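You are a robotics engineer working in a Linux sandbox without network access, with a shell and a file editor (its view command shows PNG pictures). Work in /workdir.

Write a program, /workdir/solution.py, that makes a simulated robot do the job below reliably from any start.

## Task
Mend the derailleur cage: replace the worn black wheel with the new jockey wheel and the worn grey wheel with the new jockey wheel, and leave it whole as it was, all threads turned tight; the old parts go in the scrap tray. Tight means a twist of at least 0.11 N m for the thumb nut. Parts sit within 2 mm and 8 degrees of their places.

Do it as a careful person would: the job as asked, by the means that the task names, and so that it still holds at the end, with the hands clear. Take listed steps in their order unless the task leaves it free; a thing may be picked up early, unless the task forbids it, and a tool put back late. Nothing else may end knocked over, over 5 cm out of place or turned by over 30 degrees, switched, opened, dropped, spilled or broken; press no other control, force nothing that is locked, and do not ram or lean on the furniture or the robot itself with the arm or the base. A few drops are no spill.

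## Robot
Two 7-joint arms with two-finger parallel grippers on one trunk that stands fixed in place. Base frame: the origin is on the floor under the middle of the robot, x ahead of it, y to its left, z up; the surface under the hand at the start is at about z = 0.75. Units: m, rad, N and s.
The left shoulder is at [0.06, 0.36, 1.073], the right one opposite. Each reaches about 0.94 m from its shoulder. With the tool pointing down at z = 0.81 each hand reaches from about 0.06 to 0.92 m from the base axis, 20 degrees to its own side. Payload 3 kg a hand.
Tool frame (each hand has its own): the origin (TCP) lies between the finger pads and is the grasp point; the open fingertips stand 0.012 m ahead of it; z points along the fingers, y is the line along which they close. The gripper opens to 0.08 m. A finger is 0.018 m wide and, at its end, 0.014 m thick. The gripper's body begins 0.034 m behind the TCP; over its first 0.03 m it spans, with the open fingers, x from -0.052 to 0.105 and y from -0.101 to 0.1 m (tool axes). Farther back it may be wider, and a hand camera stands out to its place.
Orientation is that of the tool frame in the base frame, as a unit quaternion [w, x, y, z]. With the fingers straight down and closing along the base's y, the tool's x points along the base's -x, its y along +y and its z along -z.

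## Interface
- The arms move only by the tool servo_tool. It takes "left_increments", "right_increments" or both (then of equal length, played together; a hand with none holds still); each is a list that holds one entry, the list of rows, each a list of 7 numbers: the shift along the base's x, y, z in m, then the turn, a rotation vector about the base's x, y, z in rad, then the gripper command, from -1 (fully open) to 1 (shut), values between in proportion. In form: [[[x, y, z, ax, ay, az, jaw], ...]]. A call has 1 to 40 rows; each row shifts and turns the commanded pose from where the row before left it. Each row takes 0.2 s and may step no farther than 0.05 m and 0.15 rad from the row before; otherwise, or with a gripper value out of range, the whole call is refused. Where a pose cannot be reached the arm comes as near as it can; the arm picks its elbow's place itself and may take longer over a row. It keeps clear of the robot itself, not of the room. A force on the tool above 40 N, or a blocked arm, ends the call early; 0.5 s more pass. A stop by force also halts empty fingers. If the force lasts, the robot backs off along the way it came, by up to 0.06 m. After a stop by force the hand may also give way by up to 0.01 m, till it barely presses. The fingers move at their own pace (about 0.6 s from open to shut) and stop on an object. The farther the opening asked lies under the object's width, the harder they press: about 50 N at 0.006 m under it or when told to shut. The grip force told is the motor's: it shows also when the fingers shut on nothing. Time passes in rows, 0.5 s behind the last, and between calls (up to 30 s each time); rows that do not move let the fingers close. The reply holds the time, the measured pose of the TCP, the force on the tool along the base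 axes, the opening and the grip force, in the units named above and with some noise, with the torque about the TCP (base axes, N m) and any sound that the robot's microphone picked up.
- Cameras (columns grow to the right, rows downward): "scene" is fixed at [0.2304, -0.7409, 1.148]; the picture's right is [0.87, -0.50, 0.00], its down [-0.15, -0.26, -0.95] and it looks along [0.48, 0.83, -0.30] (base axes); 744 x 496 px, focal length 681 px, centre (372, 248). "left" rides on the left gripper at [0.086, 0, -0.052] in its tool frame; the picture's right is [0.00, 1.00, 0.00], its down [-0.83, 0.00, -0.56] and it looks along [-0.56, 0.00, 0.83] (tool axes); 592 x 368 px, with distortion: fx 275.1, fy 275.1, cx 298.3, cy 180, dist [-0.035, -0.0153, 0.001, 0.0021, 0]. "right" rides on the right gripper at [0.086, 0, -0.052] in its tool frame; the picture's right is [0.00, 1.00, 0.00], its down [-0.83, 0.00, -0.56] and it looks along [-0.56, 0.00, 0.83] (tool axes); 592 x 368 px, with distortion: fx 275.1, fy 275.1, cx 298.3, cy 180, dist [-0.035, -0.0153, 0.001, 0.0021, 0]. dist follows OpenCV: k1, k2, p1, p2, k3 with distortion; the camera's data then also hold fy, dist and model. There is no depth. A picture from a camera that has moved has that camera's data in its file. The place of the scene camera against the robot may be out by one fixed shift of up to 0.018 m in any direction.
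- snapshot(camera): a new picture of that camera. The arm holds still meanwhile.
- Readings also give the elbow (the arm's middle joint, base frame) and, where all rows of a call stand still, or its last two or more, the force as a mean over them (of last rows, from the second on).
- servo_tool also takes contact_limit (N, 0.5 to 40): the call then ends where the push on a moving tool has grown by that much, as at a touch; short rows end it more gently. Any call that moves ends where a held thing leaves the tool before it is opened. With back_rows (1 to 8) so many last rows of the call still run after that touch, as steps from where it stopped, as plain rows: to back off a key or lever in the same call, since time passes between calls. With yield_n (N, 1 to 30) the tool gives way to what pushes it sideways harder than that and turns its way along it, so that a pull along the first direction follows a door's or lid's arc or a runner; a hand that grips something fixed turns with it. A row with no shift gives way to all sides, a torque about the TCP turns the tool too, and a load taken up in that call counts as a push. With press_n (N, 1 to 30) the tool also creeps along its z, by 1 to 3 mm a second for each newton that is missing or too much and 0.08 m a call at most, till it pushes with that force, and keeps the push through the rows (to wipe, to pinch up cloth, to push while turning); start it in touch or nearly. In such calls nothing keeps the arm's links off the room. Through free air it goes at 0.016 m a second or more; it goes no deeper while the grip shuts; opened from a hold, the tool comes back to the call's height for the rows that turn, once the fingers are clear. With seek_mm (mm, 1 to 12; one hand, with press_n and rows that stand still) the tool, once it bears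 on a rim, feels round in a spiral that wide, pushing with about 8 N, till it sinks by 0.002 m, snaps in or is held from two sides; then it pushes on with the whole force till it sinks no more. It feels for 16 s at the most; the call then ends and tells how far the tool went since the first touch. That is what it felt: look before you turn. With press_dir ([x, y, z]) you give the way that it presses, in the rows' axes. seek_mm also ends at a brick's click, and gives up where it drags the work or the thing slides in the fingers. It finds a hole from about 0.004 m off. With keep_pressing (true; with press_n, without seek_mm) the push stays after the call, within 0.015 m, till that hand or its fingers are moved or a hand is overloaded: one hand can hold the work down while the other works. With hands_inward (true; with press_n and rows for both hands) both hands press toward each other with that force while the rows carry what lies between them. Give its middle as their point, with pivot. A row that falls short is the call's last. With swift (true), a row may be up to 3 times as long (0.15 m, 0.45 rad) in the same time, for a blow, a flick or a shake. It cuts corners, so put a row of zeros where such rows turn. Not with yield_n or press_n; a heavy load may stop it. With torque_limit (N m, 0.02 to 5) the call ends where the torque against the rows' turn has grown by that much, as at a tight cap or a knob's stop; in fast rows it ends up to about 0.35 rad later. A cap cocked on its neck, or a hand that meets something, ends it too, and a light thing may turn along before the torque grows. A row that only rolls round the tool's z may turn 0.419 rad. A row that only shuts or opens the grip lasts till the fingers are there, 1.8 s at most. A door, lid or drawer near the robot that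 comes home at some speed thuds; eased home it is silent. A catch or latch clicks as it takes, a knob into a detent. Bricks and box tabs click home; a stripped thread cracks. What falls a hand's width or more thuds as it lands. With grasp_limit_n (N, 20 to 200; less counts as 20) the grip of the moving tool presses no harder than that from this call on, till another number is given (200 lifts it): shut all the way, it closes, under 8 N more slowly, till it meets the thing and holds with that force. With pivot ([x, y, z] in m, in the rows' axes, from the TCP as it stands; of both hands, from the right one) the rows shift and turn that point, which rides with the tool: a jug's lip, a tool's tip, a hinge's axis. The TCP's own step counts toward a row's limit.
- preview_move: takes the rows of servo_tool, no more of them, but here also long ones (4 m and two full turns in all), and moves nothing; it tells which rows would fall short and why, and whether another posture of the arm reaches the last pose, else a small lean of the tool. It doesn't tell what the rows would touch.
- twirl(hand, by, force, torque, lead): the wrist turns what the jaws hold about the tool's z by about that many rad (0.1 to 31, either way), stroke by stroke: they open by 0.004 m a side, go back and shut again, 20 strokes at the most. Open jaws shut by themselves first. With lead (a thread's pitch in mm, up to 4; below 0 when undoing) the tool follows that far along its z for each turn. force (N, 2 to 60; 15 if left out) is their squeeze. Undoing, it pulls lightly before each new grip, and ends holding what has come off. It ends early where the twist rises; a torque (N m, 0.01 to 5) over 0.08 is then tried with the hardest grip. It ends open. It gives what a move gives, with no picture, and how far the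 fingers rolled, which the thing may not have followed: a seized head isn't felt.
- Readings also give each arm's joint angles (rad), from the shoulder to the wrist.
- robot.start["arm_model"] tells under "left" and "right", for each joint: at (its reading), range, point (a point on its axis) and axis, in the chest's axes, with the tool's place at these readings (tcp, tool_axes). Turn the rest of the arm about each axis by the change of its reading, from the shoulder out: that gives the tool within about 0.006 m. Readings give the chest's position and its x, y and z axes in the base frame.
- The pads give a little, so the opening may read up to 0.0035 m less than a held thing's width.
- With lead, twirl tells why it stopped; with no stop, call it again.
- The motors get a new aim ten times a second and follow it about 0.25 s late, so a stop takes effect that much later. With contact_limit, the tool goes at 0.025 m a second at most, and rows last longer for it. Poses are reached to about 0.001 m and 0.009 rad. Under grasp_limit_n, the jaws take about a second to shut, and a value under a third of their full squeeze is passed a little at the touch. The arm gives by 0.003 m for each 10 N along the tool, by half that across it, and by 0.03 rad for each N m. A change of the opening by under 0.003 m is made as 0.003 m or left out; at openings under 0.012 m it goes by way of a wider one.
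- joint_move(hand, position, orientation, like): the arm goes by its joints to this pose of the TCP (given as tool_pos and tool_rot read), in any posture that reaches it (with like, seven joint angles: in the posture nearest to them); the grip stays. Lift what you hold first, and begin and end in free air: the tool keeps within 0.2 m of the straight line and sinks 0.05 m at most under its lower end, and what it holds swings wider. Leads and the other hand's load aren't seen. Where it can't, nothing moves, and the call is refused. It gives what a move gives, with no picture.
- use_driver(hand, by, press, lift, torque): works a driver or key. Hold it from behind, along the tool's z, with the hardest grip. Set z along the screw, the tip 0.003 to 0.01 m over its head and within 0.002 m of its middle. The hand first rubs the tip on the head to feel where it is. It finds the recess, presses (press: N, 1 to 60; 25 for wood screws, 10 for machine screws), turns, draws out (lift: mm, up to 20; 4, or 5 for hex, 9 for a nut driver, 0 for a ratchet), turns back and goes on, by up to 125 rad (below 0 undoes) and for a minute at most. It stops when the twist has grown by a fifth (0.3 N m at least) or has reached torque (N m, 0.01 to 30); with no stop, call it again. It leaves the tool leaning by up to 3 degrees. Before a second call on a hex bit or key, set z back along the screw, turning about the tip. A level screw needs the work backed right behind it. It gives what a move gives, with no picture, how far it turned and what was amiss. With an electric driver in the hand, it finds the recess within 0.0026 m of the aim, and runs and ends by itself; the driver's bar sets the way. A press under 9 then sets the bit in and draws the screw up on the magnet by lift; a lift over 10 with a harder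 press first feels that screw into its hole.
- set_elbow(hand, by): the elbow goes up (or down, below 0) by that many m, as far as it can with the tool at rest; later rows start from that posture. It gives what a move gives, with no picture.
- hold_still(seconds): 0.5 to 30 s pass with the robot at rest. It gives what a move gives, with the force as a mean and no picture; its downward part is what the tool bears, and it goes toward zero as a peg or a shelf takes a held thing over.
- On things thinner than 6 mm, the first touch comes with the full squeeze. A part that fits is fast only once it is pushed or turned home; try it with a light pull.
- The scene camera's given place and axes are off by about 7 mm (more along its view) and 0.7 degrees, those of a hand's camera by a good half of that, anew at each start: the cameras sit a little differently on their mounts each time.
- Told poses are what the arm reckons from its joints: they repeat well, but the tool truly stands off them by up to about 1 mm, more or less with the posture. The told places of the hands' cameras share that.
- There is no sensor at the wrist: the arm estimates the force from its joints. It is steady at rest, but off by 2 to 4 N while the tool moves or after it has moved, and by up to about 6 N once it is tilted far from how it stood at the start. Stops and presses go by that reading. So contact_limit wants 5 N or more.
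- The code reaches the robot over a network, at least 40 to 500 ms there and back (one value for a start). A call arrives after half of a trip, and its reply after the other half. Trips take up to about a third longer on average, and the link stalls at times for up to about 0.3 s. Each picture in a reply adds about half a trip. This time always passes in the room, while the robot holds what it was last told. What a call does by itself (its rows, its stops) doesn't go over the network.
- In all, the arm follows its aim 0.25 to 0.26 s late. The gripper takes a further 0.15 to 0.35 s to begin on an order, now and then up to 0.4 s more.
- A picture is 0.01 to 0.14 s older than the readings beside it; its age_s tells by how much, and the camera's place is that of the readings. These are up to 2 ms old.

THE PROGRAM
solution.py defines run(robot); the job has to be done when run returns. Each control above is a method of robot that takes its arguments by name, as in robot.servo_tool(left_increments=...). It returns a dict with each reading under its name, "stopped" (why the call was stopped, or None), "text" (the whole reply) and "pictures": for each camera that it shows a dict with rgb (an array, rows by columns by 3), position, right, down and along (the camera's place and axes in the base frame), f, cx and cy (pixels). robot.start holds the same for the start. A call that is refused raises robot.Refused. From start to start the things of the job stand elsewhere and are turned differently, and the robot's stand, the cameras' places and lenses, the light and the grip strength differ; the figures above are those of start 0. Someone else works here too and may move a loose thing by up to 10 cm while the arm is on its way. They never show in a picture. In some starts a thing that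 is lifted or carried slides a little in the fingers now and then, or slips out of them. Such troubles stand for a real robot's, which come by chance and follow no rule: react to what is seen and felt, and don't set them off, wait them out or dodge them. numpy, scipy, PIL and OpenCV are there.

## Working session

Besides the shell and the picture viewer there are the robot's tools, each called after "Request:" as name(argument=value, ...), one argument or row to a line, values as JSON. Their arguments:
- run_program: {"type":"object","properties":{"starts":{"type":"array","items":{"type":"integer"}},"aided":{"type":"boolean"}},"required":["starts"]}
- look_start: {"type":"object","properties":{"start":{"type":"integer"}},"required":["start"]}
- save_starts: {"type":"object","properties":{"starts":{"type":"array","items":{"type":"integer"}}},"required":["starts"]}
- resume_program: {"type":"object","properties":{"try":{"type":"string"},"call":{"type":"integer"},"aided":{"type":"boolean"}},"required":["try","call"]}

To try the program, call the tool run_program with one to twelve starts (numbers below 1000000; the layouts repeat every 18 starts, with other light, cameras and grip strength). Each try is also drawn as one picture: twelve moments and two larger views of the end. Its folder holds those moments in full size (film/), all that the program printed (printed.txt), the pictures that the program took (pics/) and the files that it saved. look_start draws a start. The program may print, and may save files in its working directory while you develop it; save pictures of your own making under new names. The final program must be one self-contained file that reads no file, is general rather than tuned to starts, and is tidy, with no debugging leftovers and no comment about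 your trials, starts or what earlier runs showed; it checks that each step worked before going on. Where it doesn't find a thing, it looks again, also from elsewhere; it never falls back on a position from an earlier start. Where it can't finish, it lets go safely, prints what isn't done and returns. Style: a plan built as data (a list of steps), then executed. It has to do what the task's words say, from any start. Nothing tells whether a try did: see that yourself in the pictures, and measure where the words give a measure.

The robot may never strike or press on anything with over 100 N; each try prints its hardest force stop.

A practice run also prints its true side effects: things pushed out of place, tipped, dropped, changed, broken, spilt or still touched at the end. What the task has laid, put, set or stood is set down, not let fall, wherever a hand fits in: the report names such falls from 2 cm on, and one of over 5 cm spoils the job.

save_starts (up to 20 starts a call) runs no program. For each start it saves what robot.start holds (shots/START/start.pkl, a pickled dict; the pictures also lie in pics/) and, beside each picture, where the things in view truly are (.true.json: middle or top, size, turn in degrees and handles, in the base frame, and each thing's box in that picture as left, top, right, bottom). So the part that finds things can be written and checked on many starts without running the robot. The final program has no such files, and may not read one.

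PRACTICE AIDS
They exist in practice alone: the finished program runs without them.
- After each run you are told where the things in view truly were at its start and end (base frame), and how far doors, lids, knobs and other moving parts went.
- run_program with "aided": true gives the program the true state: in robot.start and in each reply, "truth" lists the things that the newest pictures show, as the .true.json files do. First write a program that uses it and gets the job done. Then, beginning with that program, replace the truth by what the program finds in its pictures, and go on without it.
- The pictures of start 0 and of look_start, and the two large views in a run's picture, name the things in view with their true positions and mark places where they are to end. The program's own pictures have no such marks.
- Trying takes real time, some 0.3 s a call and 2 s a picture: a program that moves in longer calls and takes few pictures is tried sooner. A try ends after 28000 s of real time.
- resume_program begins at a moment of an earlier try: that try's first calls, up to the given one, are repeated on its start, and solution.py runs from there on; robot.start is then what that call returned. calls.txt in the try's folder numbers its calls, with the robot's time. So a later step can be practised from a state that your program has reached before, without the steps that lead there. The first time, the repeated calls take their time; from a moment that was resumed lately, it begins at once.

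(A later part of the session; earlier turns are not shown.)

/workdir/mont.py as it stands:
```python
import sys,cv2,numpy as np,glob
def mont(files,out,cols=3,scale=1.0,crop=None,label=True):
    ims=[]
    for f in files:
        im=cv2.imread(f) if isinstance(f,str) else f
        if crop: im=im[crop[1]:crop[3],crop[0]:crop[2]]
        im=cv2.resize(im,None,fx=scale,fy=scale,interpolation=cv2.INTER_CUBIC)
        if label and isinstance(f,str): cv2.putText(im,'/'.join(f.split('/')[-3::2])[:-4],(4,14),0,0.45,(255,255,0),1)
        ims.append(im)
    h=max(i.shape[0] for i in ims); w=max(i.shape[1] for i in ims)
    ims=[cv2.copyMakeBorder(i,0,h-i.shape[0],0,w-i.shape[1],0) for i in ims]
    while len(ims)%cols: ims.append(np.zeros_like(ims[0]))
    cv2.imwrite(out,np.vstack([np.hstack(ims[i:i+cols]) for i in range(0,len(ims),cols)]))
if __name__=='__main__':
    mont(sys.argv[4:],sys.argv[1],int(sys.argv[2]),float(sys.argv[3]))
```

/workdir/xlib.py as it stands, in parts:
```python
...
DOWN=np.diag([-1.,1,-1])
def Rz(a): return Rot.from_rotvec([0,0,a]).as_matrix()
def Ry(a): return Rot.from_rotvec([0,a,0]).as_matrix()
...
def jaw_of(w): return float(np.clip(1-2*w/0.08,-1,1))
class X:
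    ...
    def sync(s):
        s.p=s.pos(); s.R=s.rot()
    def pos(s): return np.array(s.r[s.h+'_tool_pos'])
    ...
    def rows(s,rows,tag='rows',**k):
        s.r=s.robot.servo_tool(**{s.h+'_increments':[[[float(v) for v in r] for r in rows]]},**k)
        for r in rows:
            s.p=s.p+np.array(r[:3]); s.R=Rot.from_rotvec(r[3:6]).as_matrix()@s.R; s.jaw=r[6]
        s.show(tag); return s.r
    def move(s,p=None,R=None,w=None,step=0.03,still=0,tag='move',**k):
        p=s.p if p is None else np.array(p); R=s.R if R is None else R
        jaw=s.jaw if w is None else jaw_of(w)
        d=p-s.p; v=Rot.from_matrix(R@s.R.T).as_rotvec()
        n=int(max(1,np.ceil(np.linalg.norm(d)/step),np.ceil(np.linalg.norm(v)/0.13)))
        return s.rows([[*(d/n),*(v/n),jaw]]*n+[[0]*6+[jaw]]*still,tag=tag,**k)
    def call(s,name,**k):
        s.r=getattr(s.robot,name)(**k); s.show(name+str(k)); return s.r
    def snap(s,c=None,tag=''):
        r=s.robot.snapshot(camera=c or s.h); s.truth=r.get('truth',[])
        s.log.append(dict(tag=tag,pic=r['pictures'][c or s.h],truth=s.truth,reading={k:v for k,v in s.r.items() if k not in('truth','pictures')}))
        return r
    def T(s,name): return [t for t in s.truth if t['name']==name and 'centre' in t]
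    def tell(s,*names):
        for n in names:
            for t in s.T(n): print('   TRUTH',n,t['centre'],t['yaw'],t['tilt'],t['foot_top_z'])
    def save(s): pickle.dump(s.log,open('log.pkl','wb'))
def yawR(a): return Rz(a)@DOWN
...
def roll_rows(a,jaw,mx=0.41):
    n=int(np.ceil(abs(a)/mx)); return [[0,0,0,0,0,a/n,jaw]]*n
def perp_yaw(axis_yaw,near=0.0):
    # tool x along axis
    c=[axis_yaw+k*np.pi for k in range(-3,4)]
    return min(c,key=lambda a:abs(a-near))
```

View /workdir/tmp/a.png

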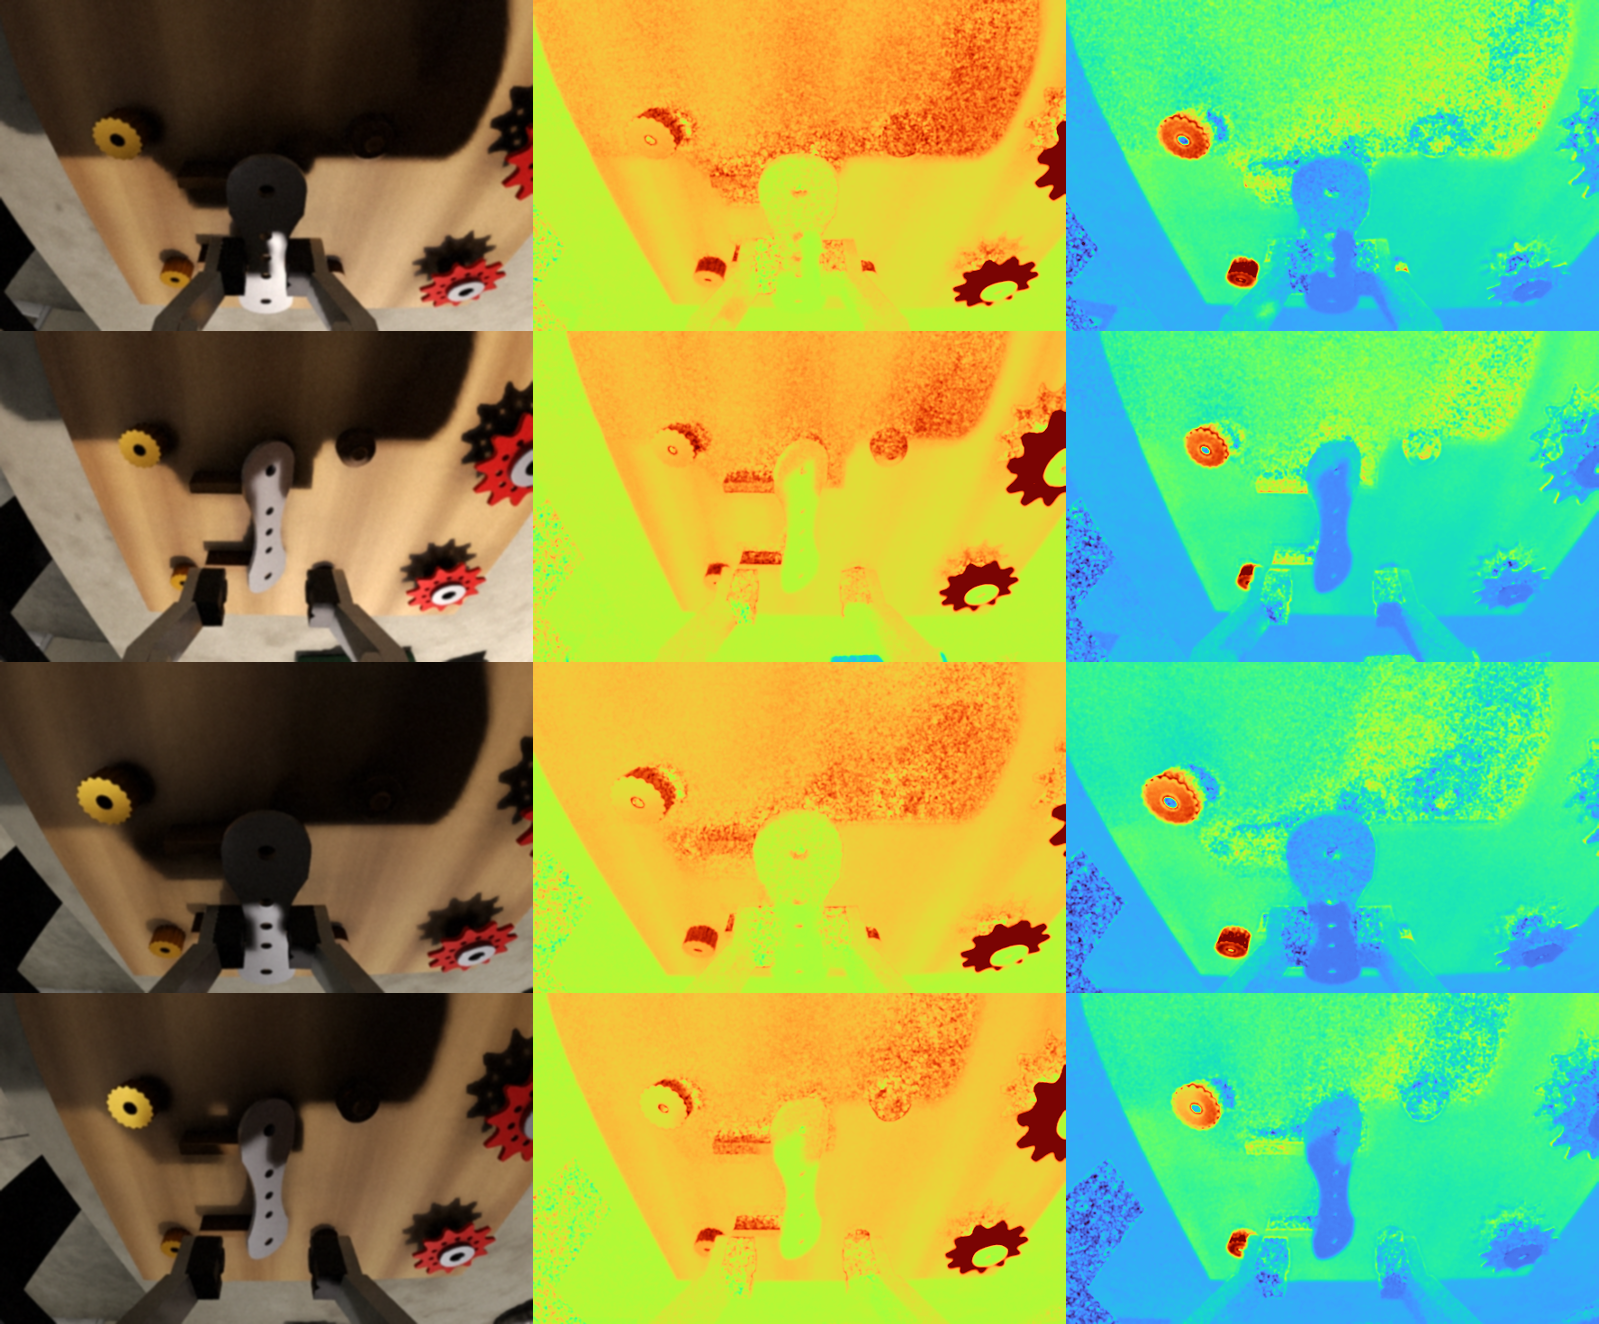

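```bash
cd /workdir && mkdir -p src && cat > src/10_geom.py <<'EOF'
# ---------------------------------------------------------------- poses

def pose(position=(0, 0, 0), turn=(0, 0, 0)):
    """A 4 x 4 pose from a position and a rotation vector."""
    m = np.eye(4)
    m[:3, :3] = Rotation.from_rotvec(turn).as_matrix()
    m[:3, 3] = position
    return m


def level(x, y, z, yaw=0.0):
    return pose((x, y, z), (0, 0, yaw))


def yaw_of(m):
    return float(np.arctan2(m[1, 0], m[0, 0]))


def tilt_of(m):
    return float(np.arccos(min(1.0, abs(m[2, 2]))))


def turn_of(m):
    return Rotation.from_matrix(m[:3, :3]).as_rotvec()


def carry(m, points):
    return np.asarray(points, float) @ m[:3, :3].T + m[:3, 3]


def raised(m, dz):
    return pose((0, 0, dz)) @ m


def apart(a, b):
    """Level distance between two poses."""
    return float(np.linalg.norm(a[:2, 3] - b[:2, 3]))


def wrap(angle, period=2 * np.pi):
    return (angle + period / 2) % period - period / 2


def box(x, y, z):
    return np.array([(a, b, c) for a in x for b in y for c in z], float)
EOF
cat > vis0.py <<'EOF'
import numpy as np,cv2,pickle
from scipy.spatial.transform import Rotation
from scipy.optimize import least_squares
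from numpy.linalg import inv,norm
exec(open('/workdir/src/10_geom.py').read())
ANY=(0,0,0); GREEN=(-1,1,0); RED=(1,-1,0); YELLOW=(0,1,-1); WARM=(.7,0,-.7)
ALWAYS,NEAR,FAR=0,1,-1
def circle(r,cx=0,cy=0,step=0.0015,hole=False):
    a=np.linspace(0,2*np.pi,max(10,int(2*np.pi*r/step)),endpoint=False)
    n=np.c_[np.cos(a),np.sin(a)]
    return np.c_[n*r+(cx,cy),-n if hole else n]
def rectangle(l,w,cx=0,cy=0,step=0.004,margin=0.004):
    u=np.arange(-l/2+margin,l/2-margin+1e-9,step);v=np.arange(-w/2+margin,w/2-margin+1e-9,step)
    return np.array([(cx+a,cy+s*w/2,0,s) for s in(-1,1) for a in u]+[(cx+s*l/2,cy+b,s,0) for s in(-1,1) for b in v])
def bone(R=0.0135,D=0.037,W=0.008,cut=0.062):
    out=[]
    for s in(-1,1):
        for a in np.linspace(-np.pi/2,np.pi/2,22): out.append((s*(D+R*np.cos(a)),R*np.sin(a),s*np.cos(a),np.sin(a)))
        for u in np.arange(-0.024,0.0241,0.002):
            h=np.sqrt(cut**2-u*u); out.append((u,s*(W+cut-h),-u/cut,s*h/cut))
        for u in(-.034,-.031,-.028,.028,.031,.034): out.append((u,s*R,0,s))
    return np.array(out)
def rim(o,z,side=ALWAYS,tint=ANY,weight=1.0):
    k=np.ones(len(o)); return np.c_[o[:,:2],k*z,o[:,2:],0*k,k*side,k*weight,np.outer(k,tint)]
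def silhouette(o,z0,z1,tint=ANY,weight=1.0): return np.vstack([rim(o,z0,NEAR,tint,weight),rim(o,z1,FAR,tint,weight)])
class Camera:
    def __init__(s,pic):
        l=np.log(pic['rgb'].reshape(-1,3)+4.); s.white=np.exp(np.median(l-l[:,1:2],0)); s.error=np.zeros(6)
class View:
    def __init__(s,pic,camera,reading=None,hand='left'):
        s.camera=camera; s.pic=pic
        s.told=pose(pic['position'],Rotation.from_matrix(np.array([pic['right'],pic['down'],pic['along']]).T).as_rotvec())
        s.rgb=cv2.GaussianBlur((pic['rgb']/camera.white).astype(np.float32),(0,0),0.7)
        s.free=np.ones(s.rgb.shape[:2],np.uint8)
        if reading:
            q=reading[hand+'_tool_rot']; s.tool=pose(reading[hand+'_tool_pos'],Rotation.from_quat([*q[1:],q[0]]).as_rotvec()); s.width=w=reading[hand+'_gripper_width']/2
            for k in(-1,1):
                for b in [box((-.012,.012),(k*(w-.002),k*(w+.016)),(-.012,.015)),np.vstack([box((-.012,.012),(k*(w+.002),k*(w+.018)),(-.005,)),box((-.014,.014),(k*(w+.012),k*(w+.04)),(-.04,))])]:
                    cv2.fillConvexPoly(s.free,cv2.convexHull(s.project(carry(s.tool,b)).astype(np.int32)),0)
    def eye(s,error=None):
        e=s.camera.error if error is None else error
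        return s.told@pose(e[:3],e[3:])
    def project(s,P,error=None):
        eye=s.eye(error); q=(P-eye[:3,3])@eye[:3,:3]; p=s.pic
        z=np.maximum(q[...,2],1e-3); x=q[...,0]/z; y=q[...,1]/z
        k1,k2,p1,p2,k3=p.get('dist',[0]*5); r2=np.minimum(x*x+y*y,2.0); d=1+r2*(k1+r2*(k2+r2*k3))
        return np.stack([p['cx']+p['f']*(x*d+2*p1*x*y+p2*(r2+2*x*x)),p['cy']+p.get('fy',p['f'])*(y*d+p1*(r2+2*y*y)+2*p2*x*y)],-1)
    def sample(s,img,uv):
        sh=uv.shape[:-1]; u=uv.reshape(len(uv),-1,2).astype(np.float32)
        return cv2.remap(img,u[...,0],u[...,1],cv2.INTER_LINEAR).reshape(sh+img.shape[2:])
    def match(s,shape,m,reach):
        P=carry(m,shape[:,:3]); N=shape[:,3:6]@m[:3,:3].T
        uv=s.project(P); h,w=s.free.shape
        facing=np.sign(((s.eye()[:3,3]-P)*N).sum(1))
        ok=(shape[:,6]*facing>=0)&(uv[:,0]>3)&(uv[:,0]<w-4)&(uv[:,1]>3)&(uv[:,1]<h-4)
        ok[ok]=s.free[uv[ok,1].astype(int),uv[ok,0].astype(int)]>0
        idx=np.flatnonzero(ok)
        if not len(idx): return idx,np.zeros((0,2)),np.zeros((0,2)),np.zeros(0)
        P,N,uv,tint=P[ok],N[ok],uv[ok],shape[ok,8:11]
        t=s.project(P+1e-4*np.cross(m[:3,2],N))-uv; t/=norm(t,axis=1,keepdims=True)
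        n=np.c_[t[:,1],-t[:,0]]; n*=np.sign(((s.project(P+1e-4*N)-uv)*n).sum(1))[:,None]
        d=np.arange(-reach-1.5,reach+1.51,0.5)
        grid=uv[:,None,None]+d[:,None,None]*n[:,None,None]+np.array([-1.2,0,1.2])[:,None]*t[:,None,None]
        prof=s.sample(s.rgb,grid).mean(2)
        step=prof[:,:-2]-prof[:,2:]
        r=np.where(tint.any(1)[:,None],3*np.einsum('nsc,nc->ns',step,tint),norm(step,axis=2)/1.7)
        lvl=prof.mean(2)[:,1:-1]+20
        a,b,c=r[:,:-2],r[:,1:-1],r[:,2:]; d=d[2:-2]
        strength=np.clip(b/lvl[:,1:-1],0,None)
        score=np.where((b>=a)&(b>c),strength/(strength+0.15),0)*np.exp(-0.5*(d/reach)**2)
        k=score.argmax(1); i=np.arange(len(k))
        off=d[k]+0.25*(a[i,k]-c[i,k])/np.minimum(a[i,k]-2*b[i,k]+c[i,k],-1e-6)
        conf=np.where(score[i,k]>0,np.clip((strength[i,k]-0.02)/0.06,0,1),0)
        return idx,uv+off[:,None]*n,n,conf
def draw(v,shapes,scale=2,crop=None):
    im=cv2.resize((255*(v.pic['rgb'][...,::-1]/255.)**.7).astype(np.uint8),None,fx=scale,fy=scale,interpolation=cv2.INTER_CUBIC)
    im[cv2.resize(v.free,None,fx=scale,fy=scale,interpolation=0)==0,0]+=40
    for shape,m in shapes:
        idx,q,n,c=v.match(shape,m,2); uv=v.project(carry(m,shape[idx,:3])); r=np.abs(((uv-q)*n).sum(1))
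        for p,rr,cc in zip(uv,r,c): cv2.circle(im,tuple(np.round((p+.5)*scale-.5).astype(int)),1,(255,0,0) if cc<.3 else (0,255,0) if rr<.8 else (0,0,255),-1)
    return im
EOF
cat > g4.py <<'EOF'
from vis0 import *
from mont import mont
np.set_printoptions(precision=4,suppress=True,linewidth=200)
def cage(g):
    H,L,W,zp,R,Wa,hs,cu=g
    return np.vstack([silhouette(rectangle(L,W),0,H,GREEN),rim(bone(R=R,W=Wa),zp)+[cu,*[0]*10]]+[rim(circle(0.0022,u+cu,0,hole=True),zp) for u in(-hs,0,hs)])
g0=np.array([0.012,0.15,0.12,0.056,0.0135,0.008,0.014,0])
res={}
for run in ['005_start0','005_start4','005_start10']:
    L=pickle.load(open(f'runs/{run}/log.pkl','rb'))
    cam=Camera(L[0]['pic'])
    V=[View(e['pic'],cam,e['reading']) for e in L[-7:]]
    t=[t for t in L[-1]['truth'] if t['name']=='rear derailleur'][0]
    x0=np.r_[t['centre'][:2],np.radians(t['yaw']),np.zeros(6),g0]; x=x0.copy()
    sig=np.r_[1,1,1,[.005]*3,[.01]*3,[.002,1e-5,1e-5,.001,.001,.001,.001,.001]]
    for reach in(14,10,6,4,3,2,2):
        cam.error=x[3:9]; m=level(x[0],x[1],0.75,x[2]); sh=cage(x[9:])
        M=[v.match(sh,m,reach) for v in V]
        def f(x):
            m=level(x[0],x[1],0.75,x[2]); sh=cage(np.r_[x[9],0.15,0.12,x[12:]])
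            return np.concatenate([((v.project(carry(m,sh[i,:3]),x[3:9])-q)*n).sum(1)*c for v,(i,q,n,c) in zip(V,M)]+[(x-x0)/sig*(1 if reach<5 else np.r_[[1]*9,[100]*8])])
        x=least_squares(f,x,loss='cauchy',f_scale=reach/4,x_scale=1e-3).x
    cam.error=x[3:9]; r=f(x)
    print(run,t['centre'],t['yaw'],x[:2],np.degrees(x[2]),'err',x[3:9],'g',x[9:]*1e3,'med',np.median(np.abs(r)))
    res[run]=(x[3:9],level(x[0],x[1],0.75,x[2]))
    mont([draw(v,[(cage(x[9:]),res[run][1])],1.5) for v in V[1:]],f'tmp/{run}.png',2)
pickle.dump(res,open('tmp/cal.pkl','wb'))
EOF
time python3 g4.py
```

```text
005_start0 [0.67, 0.16, 0.789] -77.0 [0.6693 0.1593] -77.29271484309952 err [ 0.001  -0.0043 -0.0023 -0.001   0.0008 -0.0078] g [  9.8006 150.     120.      51.6825  13.5984   7.7559  13.9808  -0.2357] med 0.20724609187978896
005_start4 [0.572, 0.204, 0.789] -113.0 [0.5716 0.2031] -112.87720460594197 err [ 0.0017 -0.0031  0.0048 -0.0018 -0.0025 -0.0002] g [ 10.4684 150.     120.      52.2273  13.6174   7.7419  14.038   -0.1722] med 0.20501583625544761
005_start10 [0.625, 0.094, 0.789] -96.0 [0.6252 0.0932] -96.17456199808805 err [ 0.001  -0.003   0.004   0.0029  0.005  -0.0013] g [ 11.2617 150.     120.      52.7917  13.6302   7.706   14.0413  -0.3708] med 0.21369369687571965
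real	0m3.859s
user	0m6.732s
sys	0m0.158s
```

View /workdir/tmp/005_start10.png

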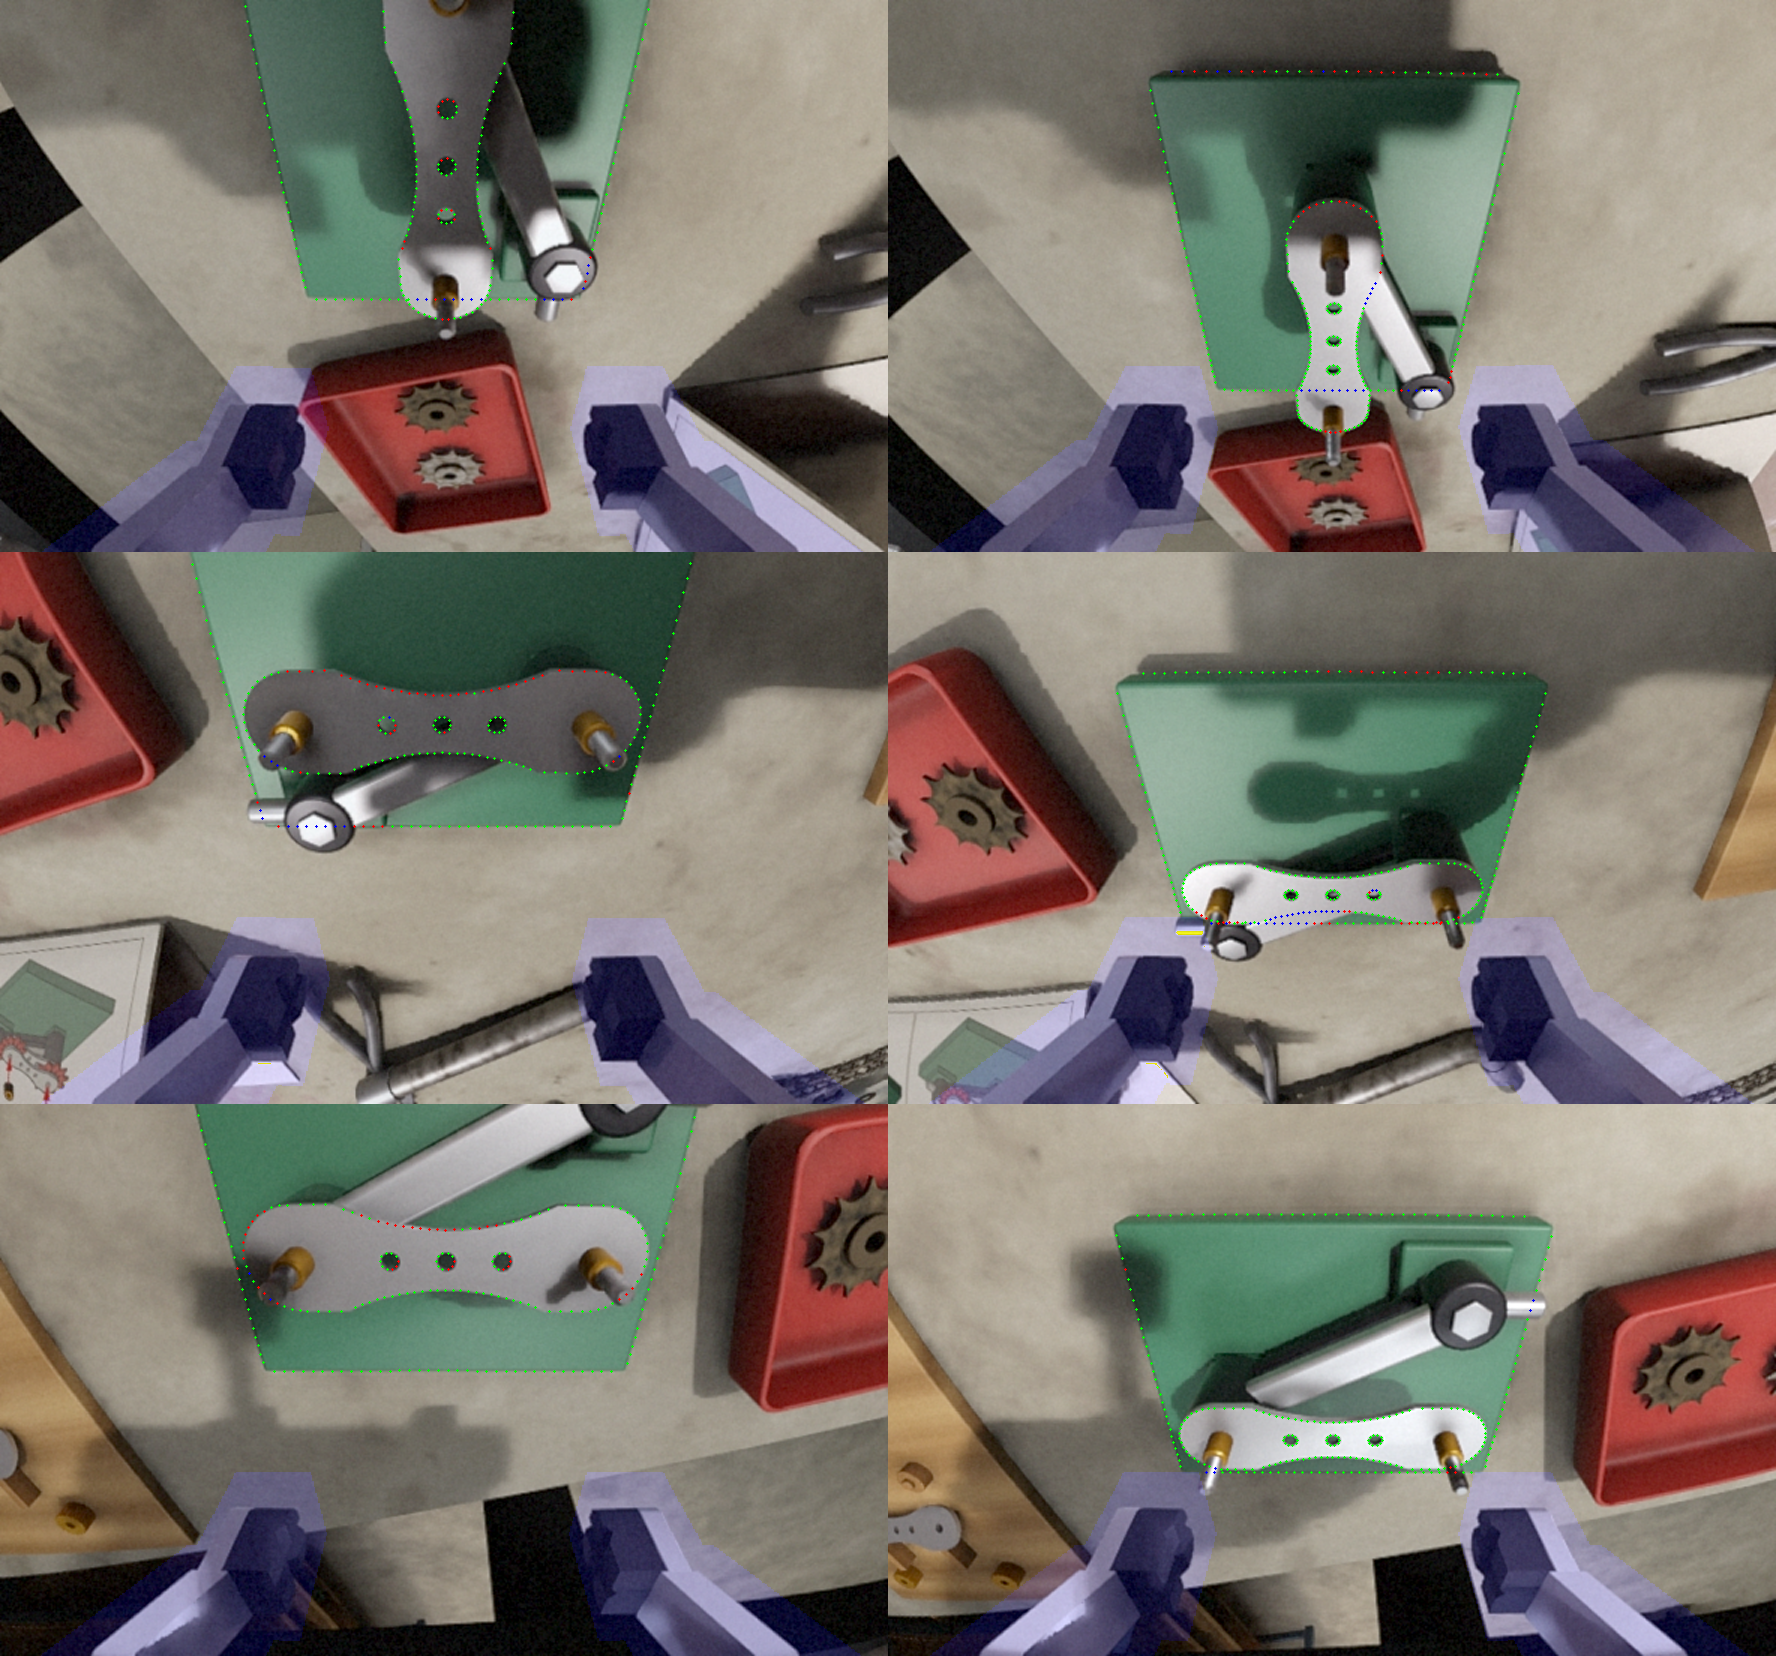

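```bash
cd /workdir && sed -i 's/H,L,W,zp,R,Wa,hs,cu=g/H,L,W,z0,R,Wa,hs,cu=g; zp=0.0558/; s/silhouette(rectangle(L,W),0,H,GREEN)/silhouette(rectangle(L,W),z0,H,GREEN)/; s/g0=np.array(\[0.012,0.15,0.12,0.056/g0=np.array([0.014,0.15,0.12,0.002/' g4.py && python3 g4.py && cat > g5.py <<'EOF'
from vis0 import *
from mont import mont
import glob,json
cal=pickle.load(open('tmp/cal.pkl','rb'))
def load(run):
    out=[]
    for f in sorted(glob.glob(f'runs/{run}/pics/*_left.png')):
        p=json.load(open(f[:-4]+'.json')); p['rgb']=cv2.imread(f)[...,::-1].copy(); p['name']=f[-12:-9]; out.append(p)
    return out
def rect(v,m,z,hw,hh,res,grid=0.01,gam=.7):
    u,w=np.meshgrid(np.arange(-hw,hw,res),-np.arange(-hh,hh,res))
    uv=v.project(carry(m,np.stack([u,w,0*u+z],-1))).astype(np.float32)
    im=cv2.remap(v.pic['rgb'],uv[...,0],uv[...,1],cv2.INTER_CUBIC)[...,::-1]
    im=(255*(im/255.)**gam).astype(np.uint8).copy()
    for a in np.arange(-int(hw/grid),int(hw/grid)+1):
        for b in np.arange(-int(hh/grid),int(hh/grid)+1):
            cv2.circle(im,(int(round((a*grid+hw)/res)),int(round((b*grid+hh)/res))),2 if a*b==0 else 1,(255,0,255),-1)
    return im
if __name__=='__main__':
    P=load('002_start0'); cam=Camera(P[0]); cam.error=cal['005_start0'][0]
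    V={p['name']:View(p,cam) for p in P}
    b=level(0.563,0.408,0.75,np.radians(-81.5))
    mont([rect(V['019'],b,0.009,0.11,0.135,0.0003),rect(V['023'],b,0.021,0.11,0.135,0.0003)],'tmp/a.png',2)
    mont([rect(V[k],level(0.654,0.374,0.75,np.radians(-81.5)),z,0.03,0.03,0.00012) for k in('019','021','028') for z in(0.023,0.026)][:4]+[rect(V[k],level(0.641,0.465,0.75,np.radians(-81.5)),0.023,0.03,0.03,0.00012) for k in('019','021')],'tmp/b.png',3)
EOF
python3 g5.py
```

```text
005_start0 [0.67, 0.16, 0.789] -77.0 [0.6693 0.1592] -77.29769516583733 err [ 0.001  -0.002  -0.0057 -0.001   0.0008 -0.0077] g [ 13.9127 150.     120.       4.0929  13.5971   7.756   13.9795  -0.2389] med 0.2102139557180812
005_start4 [0.572, 0.204, 0.789] -113.0 [0.5716 0.2031] -112.87804112489624 err [ 0.0017 -0.0011  0.0018 -0.0018 -0.0025 -0.0002] g [ 14.0414 150.     120.       3.5796  13.6156   7.7404  14.0338  -0.1755] med 0.2020574683619919
005_start10 [0.625, 0.094, 0.789] -96.0 [0.6252 0.0932] -96.173807997288 err [ 0.001  -0.0013  0.0015  0.0029  0.005  -0.0013] g [ 14.2682 150.     120.       3.0104  13.6299   7.7066  14.043   -0.3722] med 0.21039103719010646
```

View /workdir/tmp/a.png

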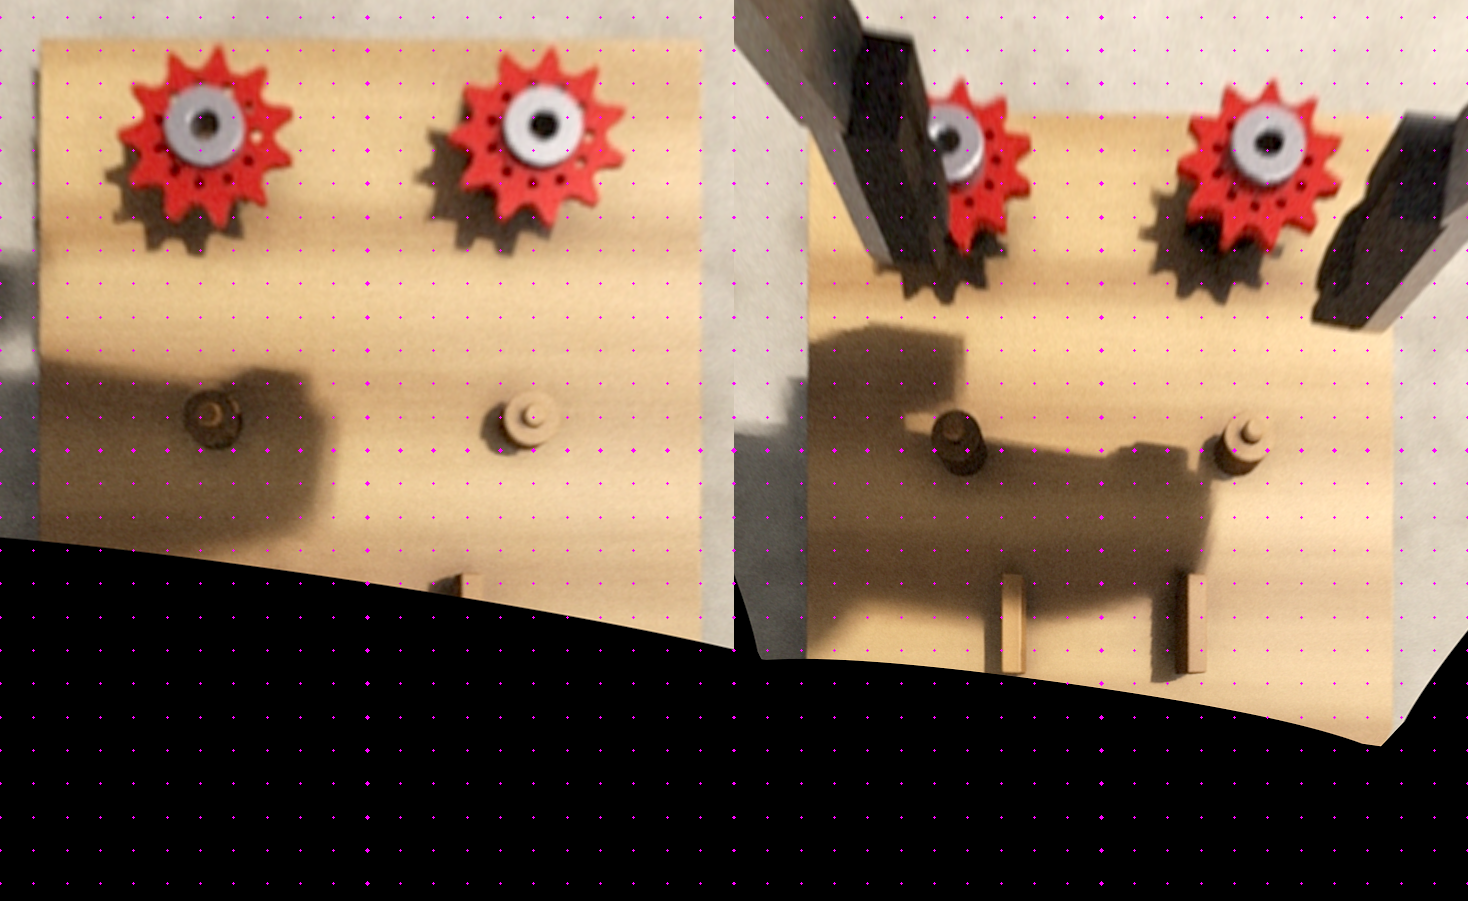

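View /workdir/tmp/b.png

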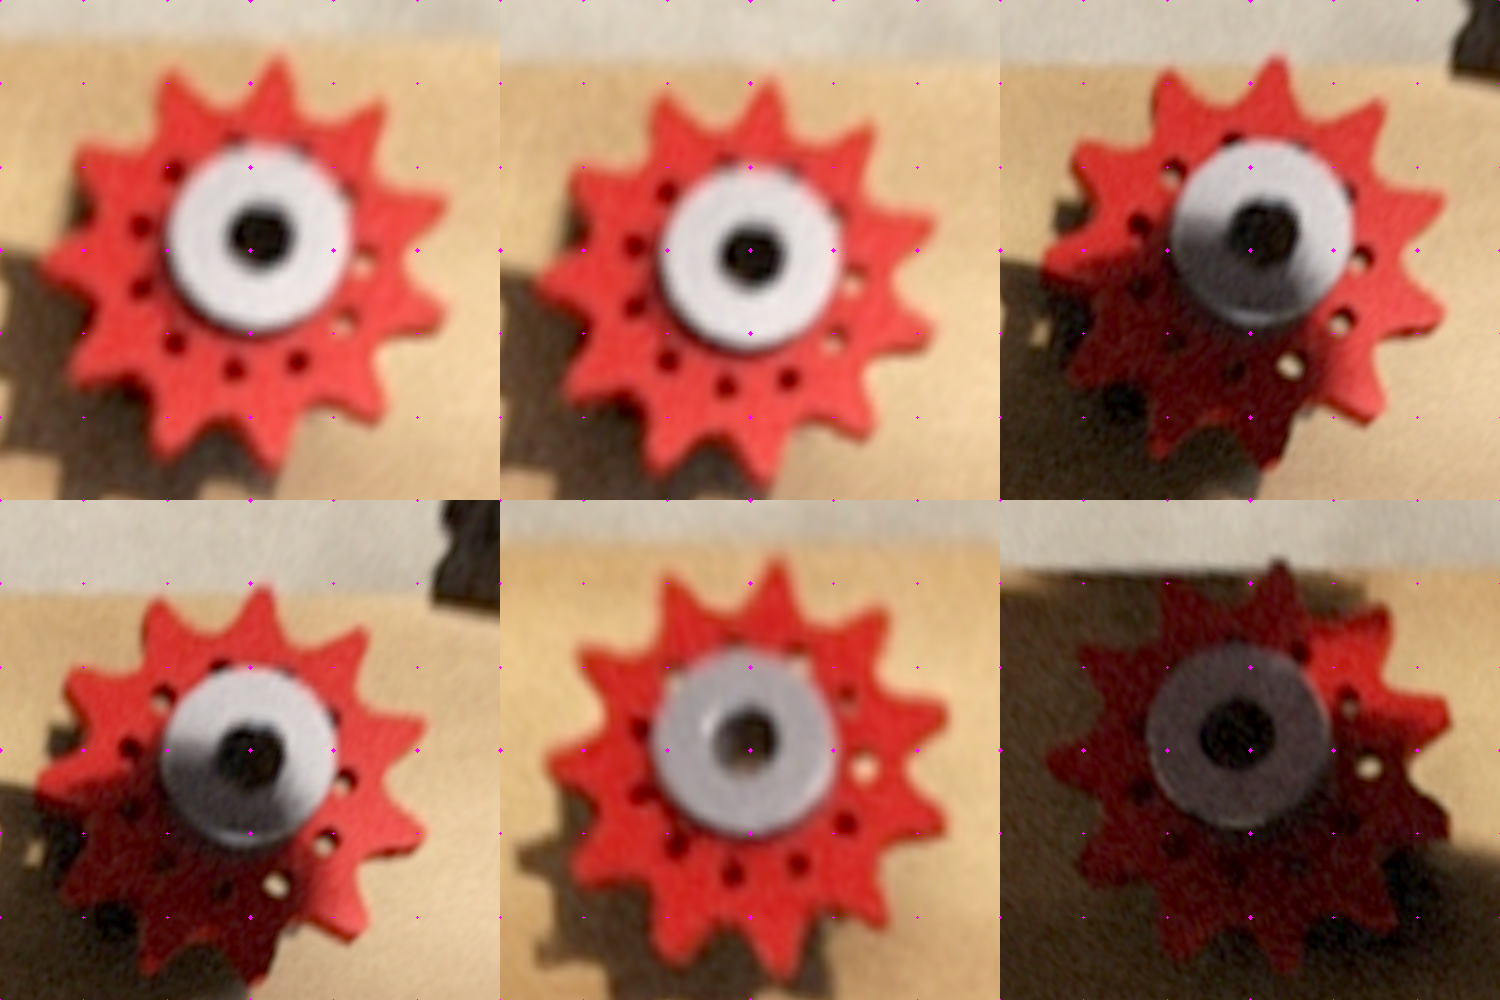

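```bash
cd /workdir && cat > solution.py <<'EOF'
import sys; sys.path.insert(0,'/workdir')
from xlib import *
def run(robot):
    out=sys.stdout; sys.stdout=open('log.txt','w')
    try: exp(robot)
    finally: sys.stdout.flush(); sys.stdout=out
def exp(robot):
    x=X(robot)
    which={0.4233:0,0.4744:4,0.516:10,0.4988:14,0.5564:3,0.5143:15}
    S=which[min(which,key=lambda k:abs(k-x.p[0]))]
    def j7(): return x.r['left_joint angles'][6]
    def roll(a): x.rows(roll_rows(a,x.jaw),tag='roll')
    def stopped():
        if x.r['stopped']: x.sync()
    nuts=[np.array(t['centre']) for t in x.T('thumb nut')]
    b=x.T('jockey wheel board')[0]; bc=np.array(b['centre']); by=np.radians(b['yaw'])
    B=lambda u,v,z: np.array([*(bc[:2]+Rz(by)[:2,:2]@[u,v]),z])
    pl=x.T('cage plate')[0]; pc=np.array(pl['centre']); py=np.radians(pl['yaw'])
    rp=np.array(robot.start['right_tool_pos']); d=np.array([0.35,-0.45,1.1])-rp
    robot.servo_tool(right_increments=[[[*map(float,d/12),0,0,0,-1]]*12])
    op=jaw_of(0.027)
    def undo(n):
        x.move([n[0],n[1],0.87],DOWN,w=0.03)
        roll(-3.0-j7())
        x.move([n[0],n[1],0.8312],step=0.01,still=2)
        for i in range(9):
            x.rows([[0]*6+[1]]+roll_rows(4.8,1)+[[0]*6+[1]],tag='turn',grasp_limit_n=200)
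            if i<8: x.rows([[0]*6+[op]]+roll_rows(-4.8,op)+[[0,0,0.0006,0,0,0,op]],tag='back')
        x.snap(); x.tell('thumb nut','rear derailleur')
    def trials(name,offs,up):
        home=x.pos(); cmd=x.p.copy(); R=x.R.copy()
        print('HOME',home)
        for o in offs:
            x.move(x.p+[0,0,up+0.004-(x.p[2]-cmd[2])],step=0.004,tag='up')
            d=R@np.array([o[0],o[1],0])*1e-3; RR=Rz(np.radians(o[2]))@R
            x.move(home+d+[0,0,up],RR,still=1,tag='over')
            print('TRY',name,o,'actual off',np.round(R.T@(x.pos()-home)*1e3,1))
            x.move(home+d+[0,0,-0.003],contact_limit=6,step=0.003,tag='down'); stopped()
            print('   got',np.round(R.T@(x.pos()-home)*1e3,1))
            if x.pos()[2]-home[2]>0.0015:
                x.rows([[0]*6+[1]]*3,press_n=6,seek_mm=4,tag='seek'); x.sync()
                print('   seek got',np.round(R.T@(x.pos()-home)*1e3,1))
            x.snap(); x.tell(name,'rear derailleur')
            if x.pos()[2]-home[2]<0.0015: home[:2]=x.pos()[:2]
        return home
    def tq():
        x.call('hold_still',seconds=0.6)
    if S==3:
        rng=np.random.default_rng(0)
        for i in range(6):
            t=pc+[*rng.uniform(-.05,.05,2),0.06]; R=yawR(rng.uniform(-1,1))
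            x.move(t+[0,0,0.02],R); x.move(t,step=0.01,still=1); print('A plain',np.round((x.pos()-t)*1e3,1))
            for j in range(2):
                e=x.pos()-t; x.rows([[*(-e),0,0,0,x.jaw],[0]*6+[x.jaw]]); print('A corr',np.round((x.pos()-t)*1e3,1))
            x.move(x.p+[0,0,-0.008],step=0.003,contact_limit=6); print('A down',np.round((x.pos()-t)*1e3,1))
            x.move(t+[0.02,0.02,0.02]); x.move(t,step=0.01)
            pts=[np.array([np.cos(2.4*k),np.sin(2.4*k),0])*r for k,r in enumerate([.004,.0035,.003,.0024,.0018,.0012,.0007,0,0])]
            x.rows([[*(b-a),0,0,0,x.jaw] for a,b in zip([np.zeros(3)]+pts,pts)]); print('B dither',np.round((x.pos()-t)*1e3,1))
            x.move(x.p+[0,0,-0.008],step=0.003,contact_limit=6); print('B down',np.round((x.pos()-t)*1e3,1))
            x.move(t+[0.02,0.02,0.02]); x.move(t,step=0.01)
            for j in range(3):
                e=x.pos()-t if j else np.zeros(3); s=np.array([0.003,0.003,0.005])
                x.rows([[*(s-e),0,0,0,x.jaw],[0]*6+[x.jaw],[-s[0],-s[1],0,0,0,0,x.jaw],[0,0,-s[2],0,0,0,x.jaw],[0]*6+[x.jaw]]); print('C loop',np.round((x.pos()-t)*1e3,1))
            x.move(x.p+[0,0,-0.008],step=0.003,contact_limit=6); print('C down',np.round((x.pos()-t)*1e3,1))
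        # lean test
        for t,lean in [((0.912,0.196,0.85),0.6),((0.86,0.15,0.85),0.35),((0.83,0.2,0.82),0.0)]:
            az=np.arctan2(t[1]-.36,t[0]-.06)
            x.move([0.7,0.2,0.9],yawR(az)); roll(-1.5); roll(-1.64); x.move(t,Rz(az)@Ry(-lean)@yawR(-np.pi),still=2); print(x.r['text']); x.snap(); x.snap('scene')
            x.move([0.7,0.2,0.9],yawR(az-np.pi)); roll(3.14)
    elif S in(0,4,15):
        undo(nuts[0])
        x.rows([[0]*6+[op]]+roll_rows(-1.0,op)+[[0]*6+[1]]*2,tag='regrip')
        trials('thumb nut',[(0,0,0),(0.8,0,0),(0,1.3,0),(-1.8,0,0),(0,-2.5,0)] if S!=15 else [(0,0,0)],0.007)
        x.move(x.p+[0,0,-0.0005]); x.move(w=0.027); x.snap(); x.tell('thumb nut'); roll(1.5-j7())
        z0=x.p[2]
        for i in range(12):
            x.rows([[0]*6+[1],[0,0,-0.0006,0,0,0,1]]+roll_rows(-4.5,1)+[[0]*6+[1]],tag='on',torque_limit=0.06 if S!=15 else 0.1,grasp_limit_n=20)
            st=x.r['stopped']
            if st: x.sync()
            x.snap(); x.tell('thumb nut','rear derailleur')
            x.move(w=0.027); roll(1.5-j7())
            if st and i>5: break
        for t in ([0.13,0.2,0.3] if S==0 else [0.15] if S==4 else []):
            x.call('twirl',hand='left',by=3,lead=0.8,torque=t,force=20); x.sync(); x.jaw=op; x.snap(); x.tell('thumb nut','rear derailleur')
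        x.move(x.p,w=0.027); roll(0.5-j7())
        tq(); x.move(w=0,grasp_limit_n=200,still=2); tq()
        for t in ([0.1,0.15,0.2,0.25,0.3,0.4,0.6] if S!=0 else []):
            x.rows([[0,0,0,0,0,-0.02,1]]*30,torque_limit=t,tag=f'tight {t}'); stopped(); tq(); x.snap(); x.tell('thumb nut','rear derailleur')
            x.move(w=0.027); tq(); x.move(w=0,still=1); tq()
        for i in range(14):
            x.rows([[0,0,0,0,0,0.015,1],[0]*6+[1],[0]*6+[1]],tag='loosen'); 
        x.snap(); x.tell('thumb nut','rear derailleur')
    else:
        for k,n in enumerate(nuts):
            undo(n)
            x.move(x.p+[0,0,0.025],step=0.005); roll(0.3-j7())
            p=B(-0.05+0.1*k,-0.1,0.80)
            x.move([p[0],p[1],0.85],DOWN); x.move([p[0],p[1],0.78],step=0.02)
            x.move([p[0],p[1],0.76],contact_limit=5,step=0.002); x.sync(); x.move(w=0.035); x.move(x.p+[0,0,0.03]); x.snap(); x.tell('thumb nut'); x.move(x.p+[0,0,0.06])
        R=yawR(perp_yaw(py,-0.5))
        x.move([pc[0],pc[1],0.85],R,w=0.03); x.snap(); pc=np.array(x.T('cage plate')[0]['centre'])
        x.move([pc[0],pc[1],0.8235],step=0.01); x.move(w=0,still=2)
        trials('cage plate',[(0,0,0),(0.8,0,0),(0,1.3,0),(0,0,1.5),(-1.8,0,0),(0,-2,1)],0.014)
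        x.move(x.p+[0,0,0.04],step=0.005)
        p=B(0,-0.052,0.86); R2=yawR(perp_yaw(by,perp_yaw(py,-0.5)))
        x.move(p,R2); x.snap(); x.move([p[0],p[1],0.785])
        x.move([p[0],p[1],0.765],contact_limit=5,step=0.002); x.sync(); x.move(w=0.035); x.move(x.p+[0,0,0.03]); x.snap(); x.tell('cage plate'); x.move(x.p+[0,0,0.06])
        x.move([pc[0],pc[1],0.87],R,w=0.065); x.snap()
        w=np.array(x.T('worn black wheel')[0]['centre'])
        x.move([w[0],w[1],0.85]); x.move([w[0],w[1],0.8175],step=0.01); x.move(w=0,still=2)
        trials('worn black wheel',[(0,0,0),(0.8,0,0),(0,1.3,0),(-1.8,0,0),(0,-2.5,0),(3.2,0,0)],0.024)
        x.move(w=0.06); x.move(x.p+[0,0,0.06])
        w=np.array(x.T('new jockey wheel')[0]['centre']) if x.T('new jockey wheel') else B(0.046,0.084,0.771)
        x.move([w[0],w[1],0.87],DOWN); x.move([w[0],w[1],0.81]); x.snap(); x.move([w[0],w[1],0.778],step=0.01); x.move(w=0,still=2); x.snap()
        x.move(x.p+[0,0,0.02],step=0.004,contact_limit=15); x.snap(); x.move(x.p+[0,0,0.06]); x.snap(); x.move([pc[0],pc[1],0.87],R); x.snap(); x.tell('new jockey wheel')
    x.save()
EOF
```

```text
(no output)
```

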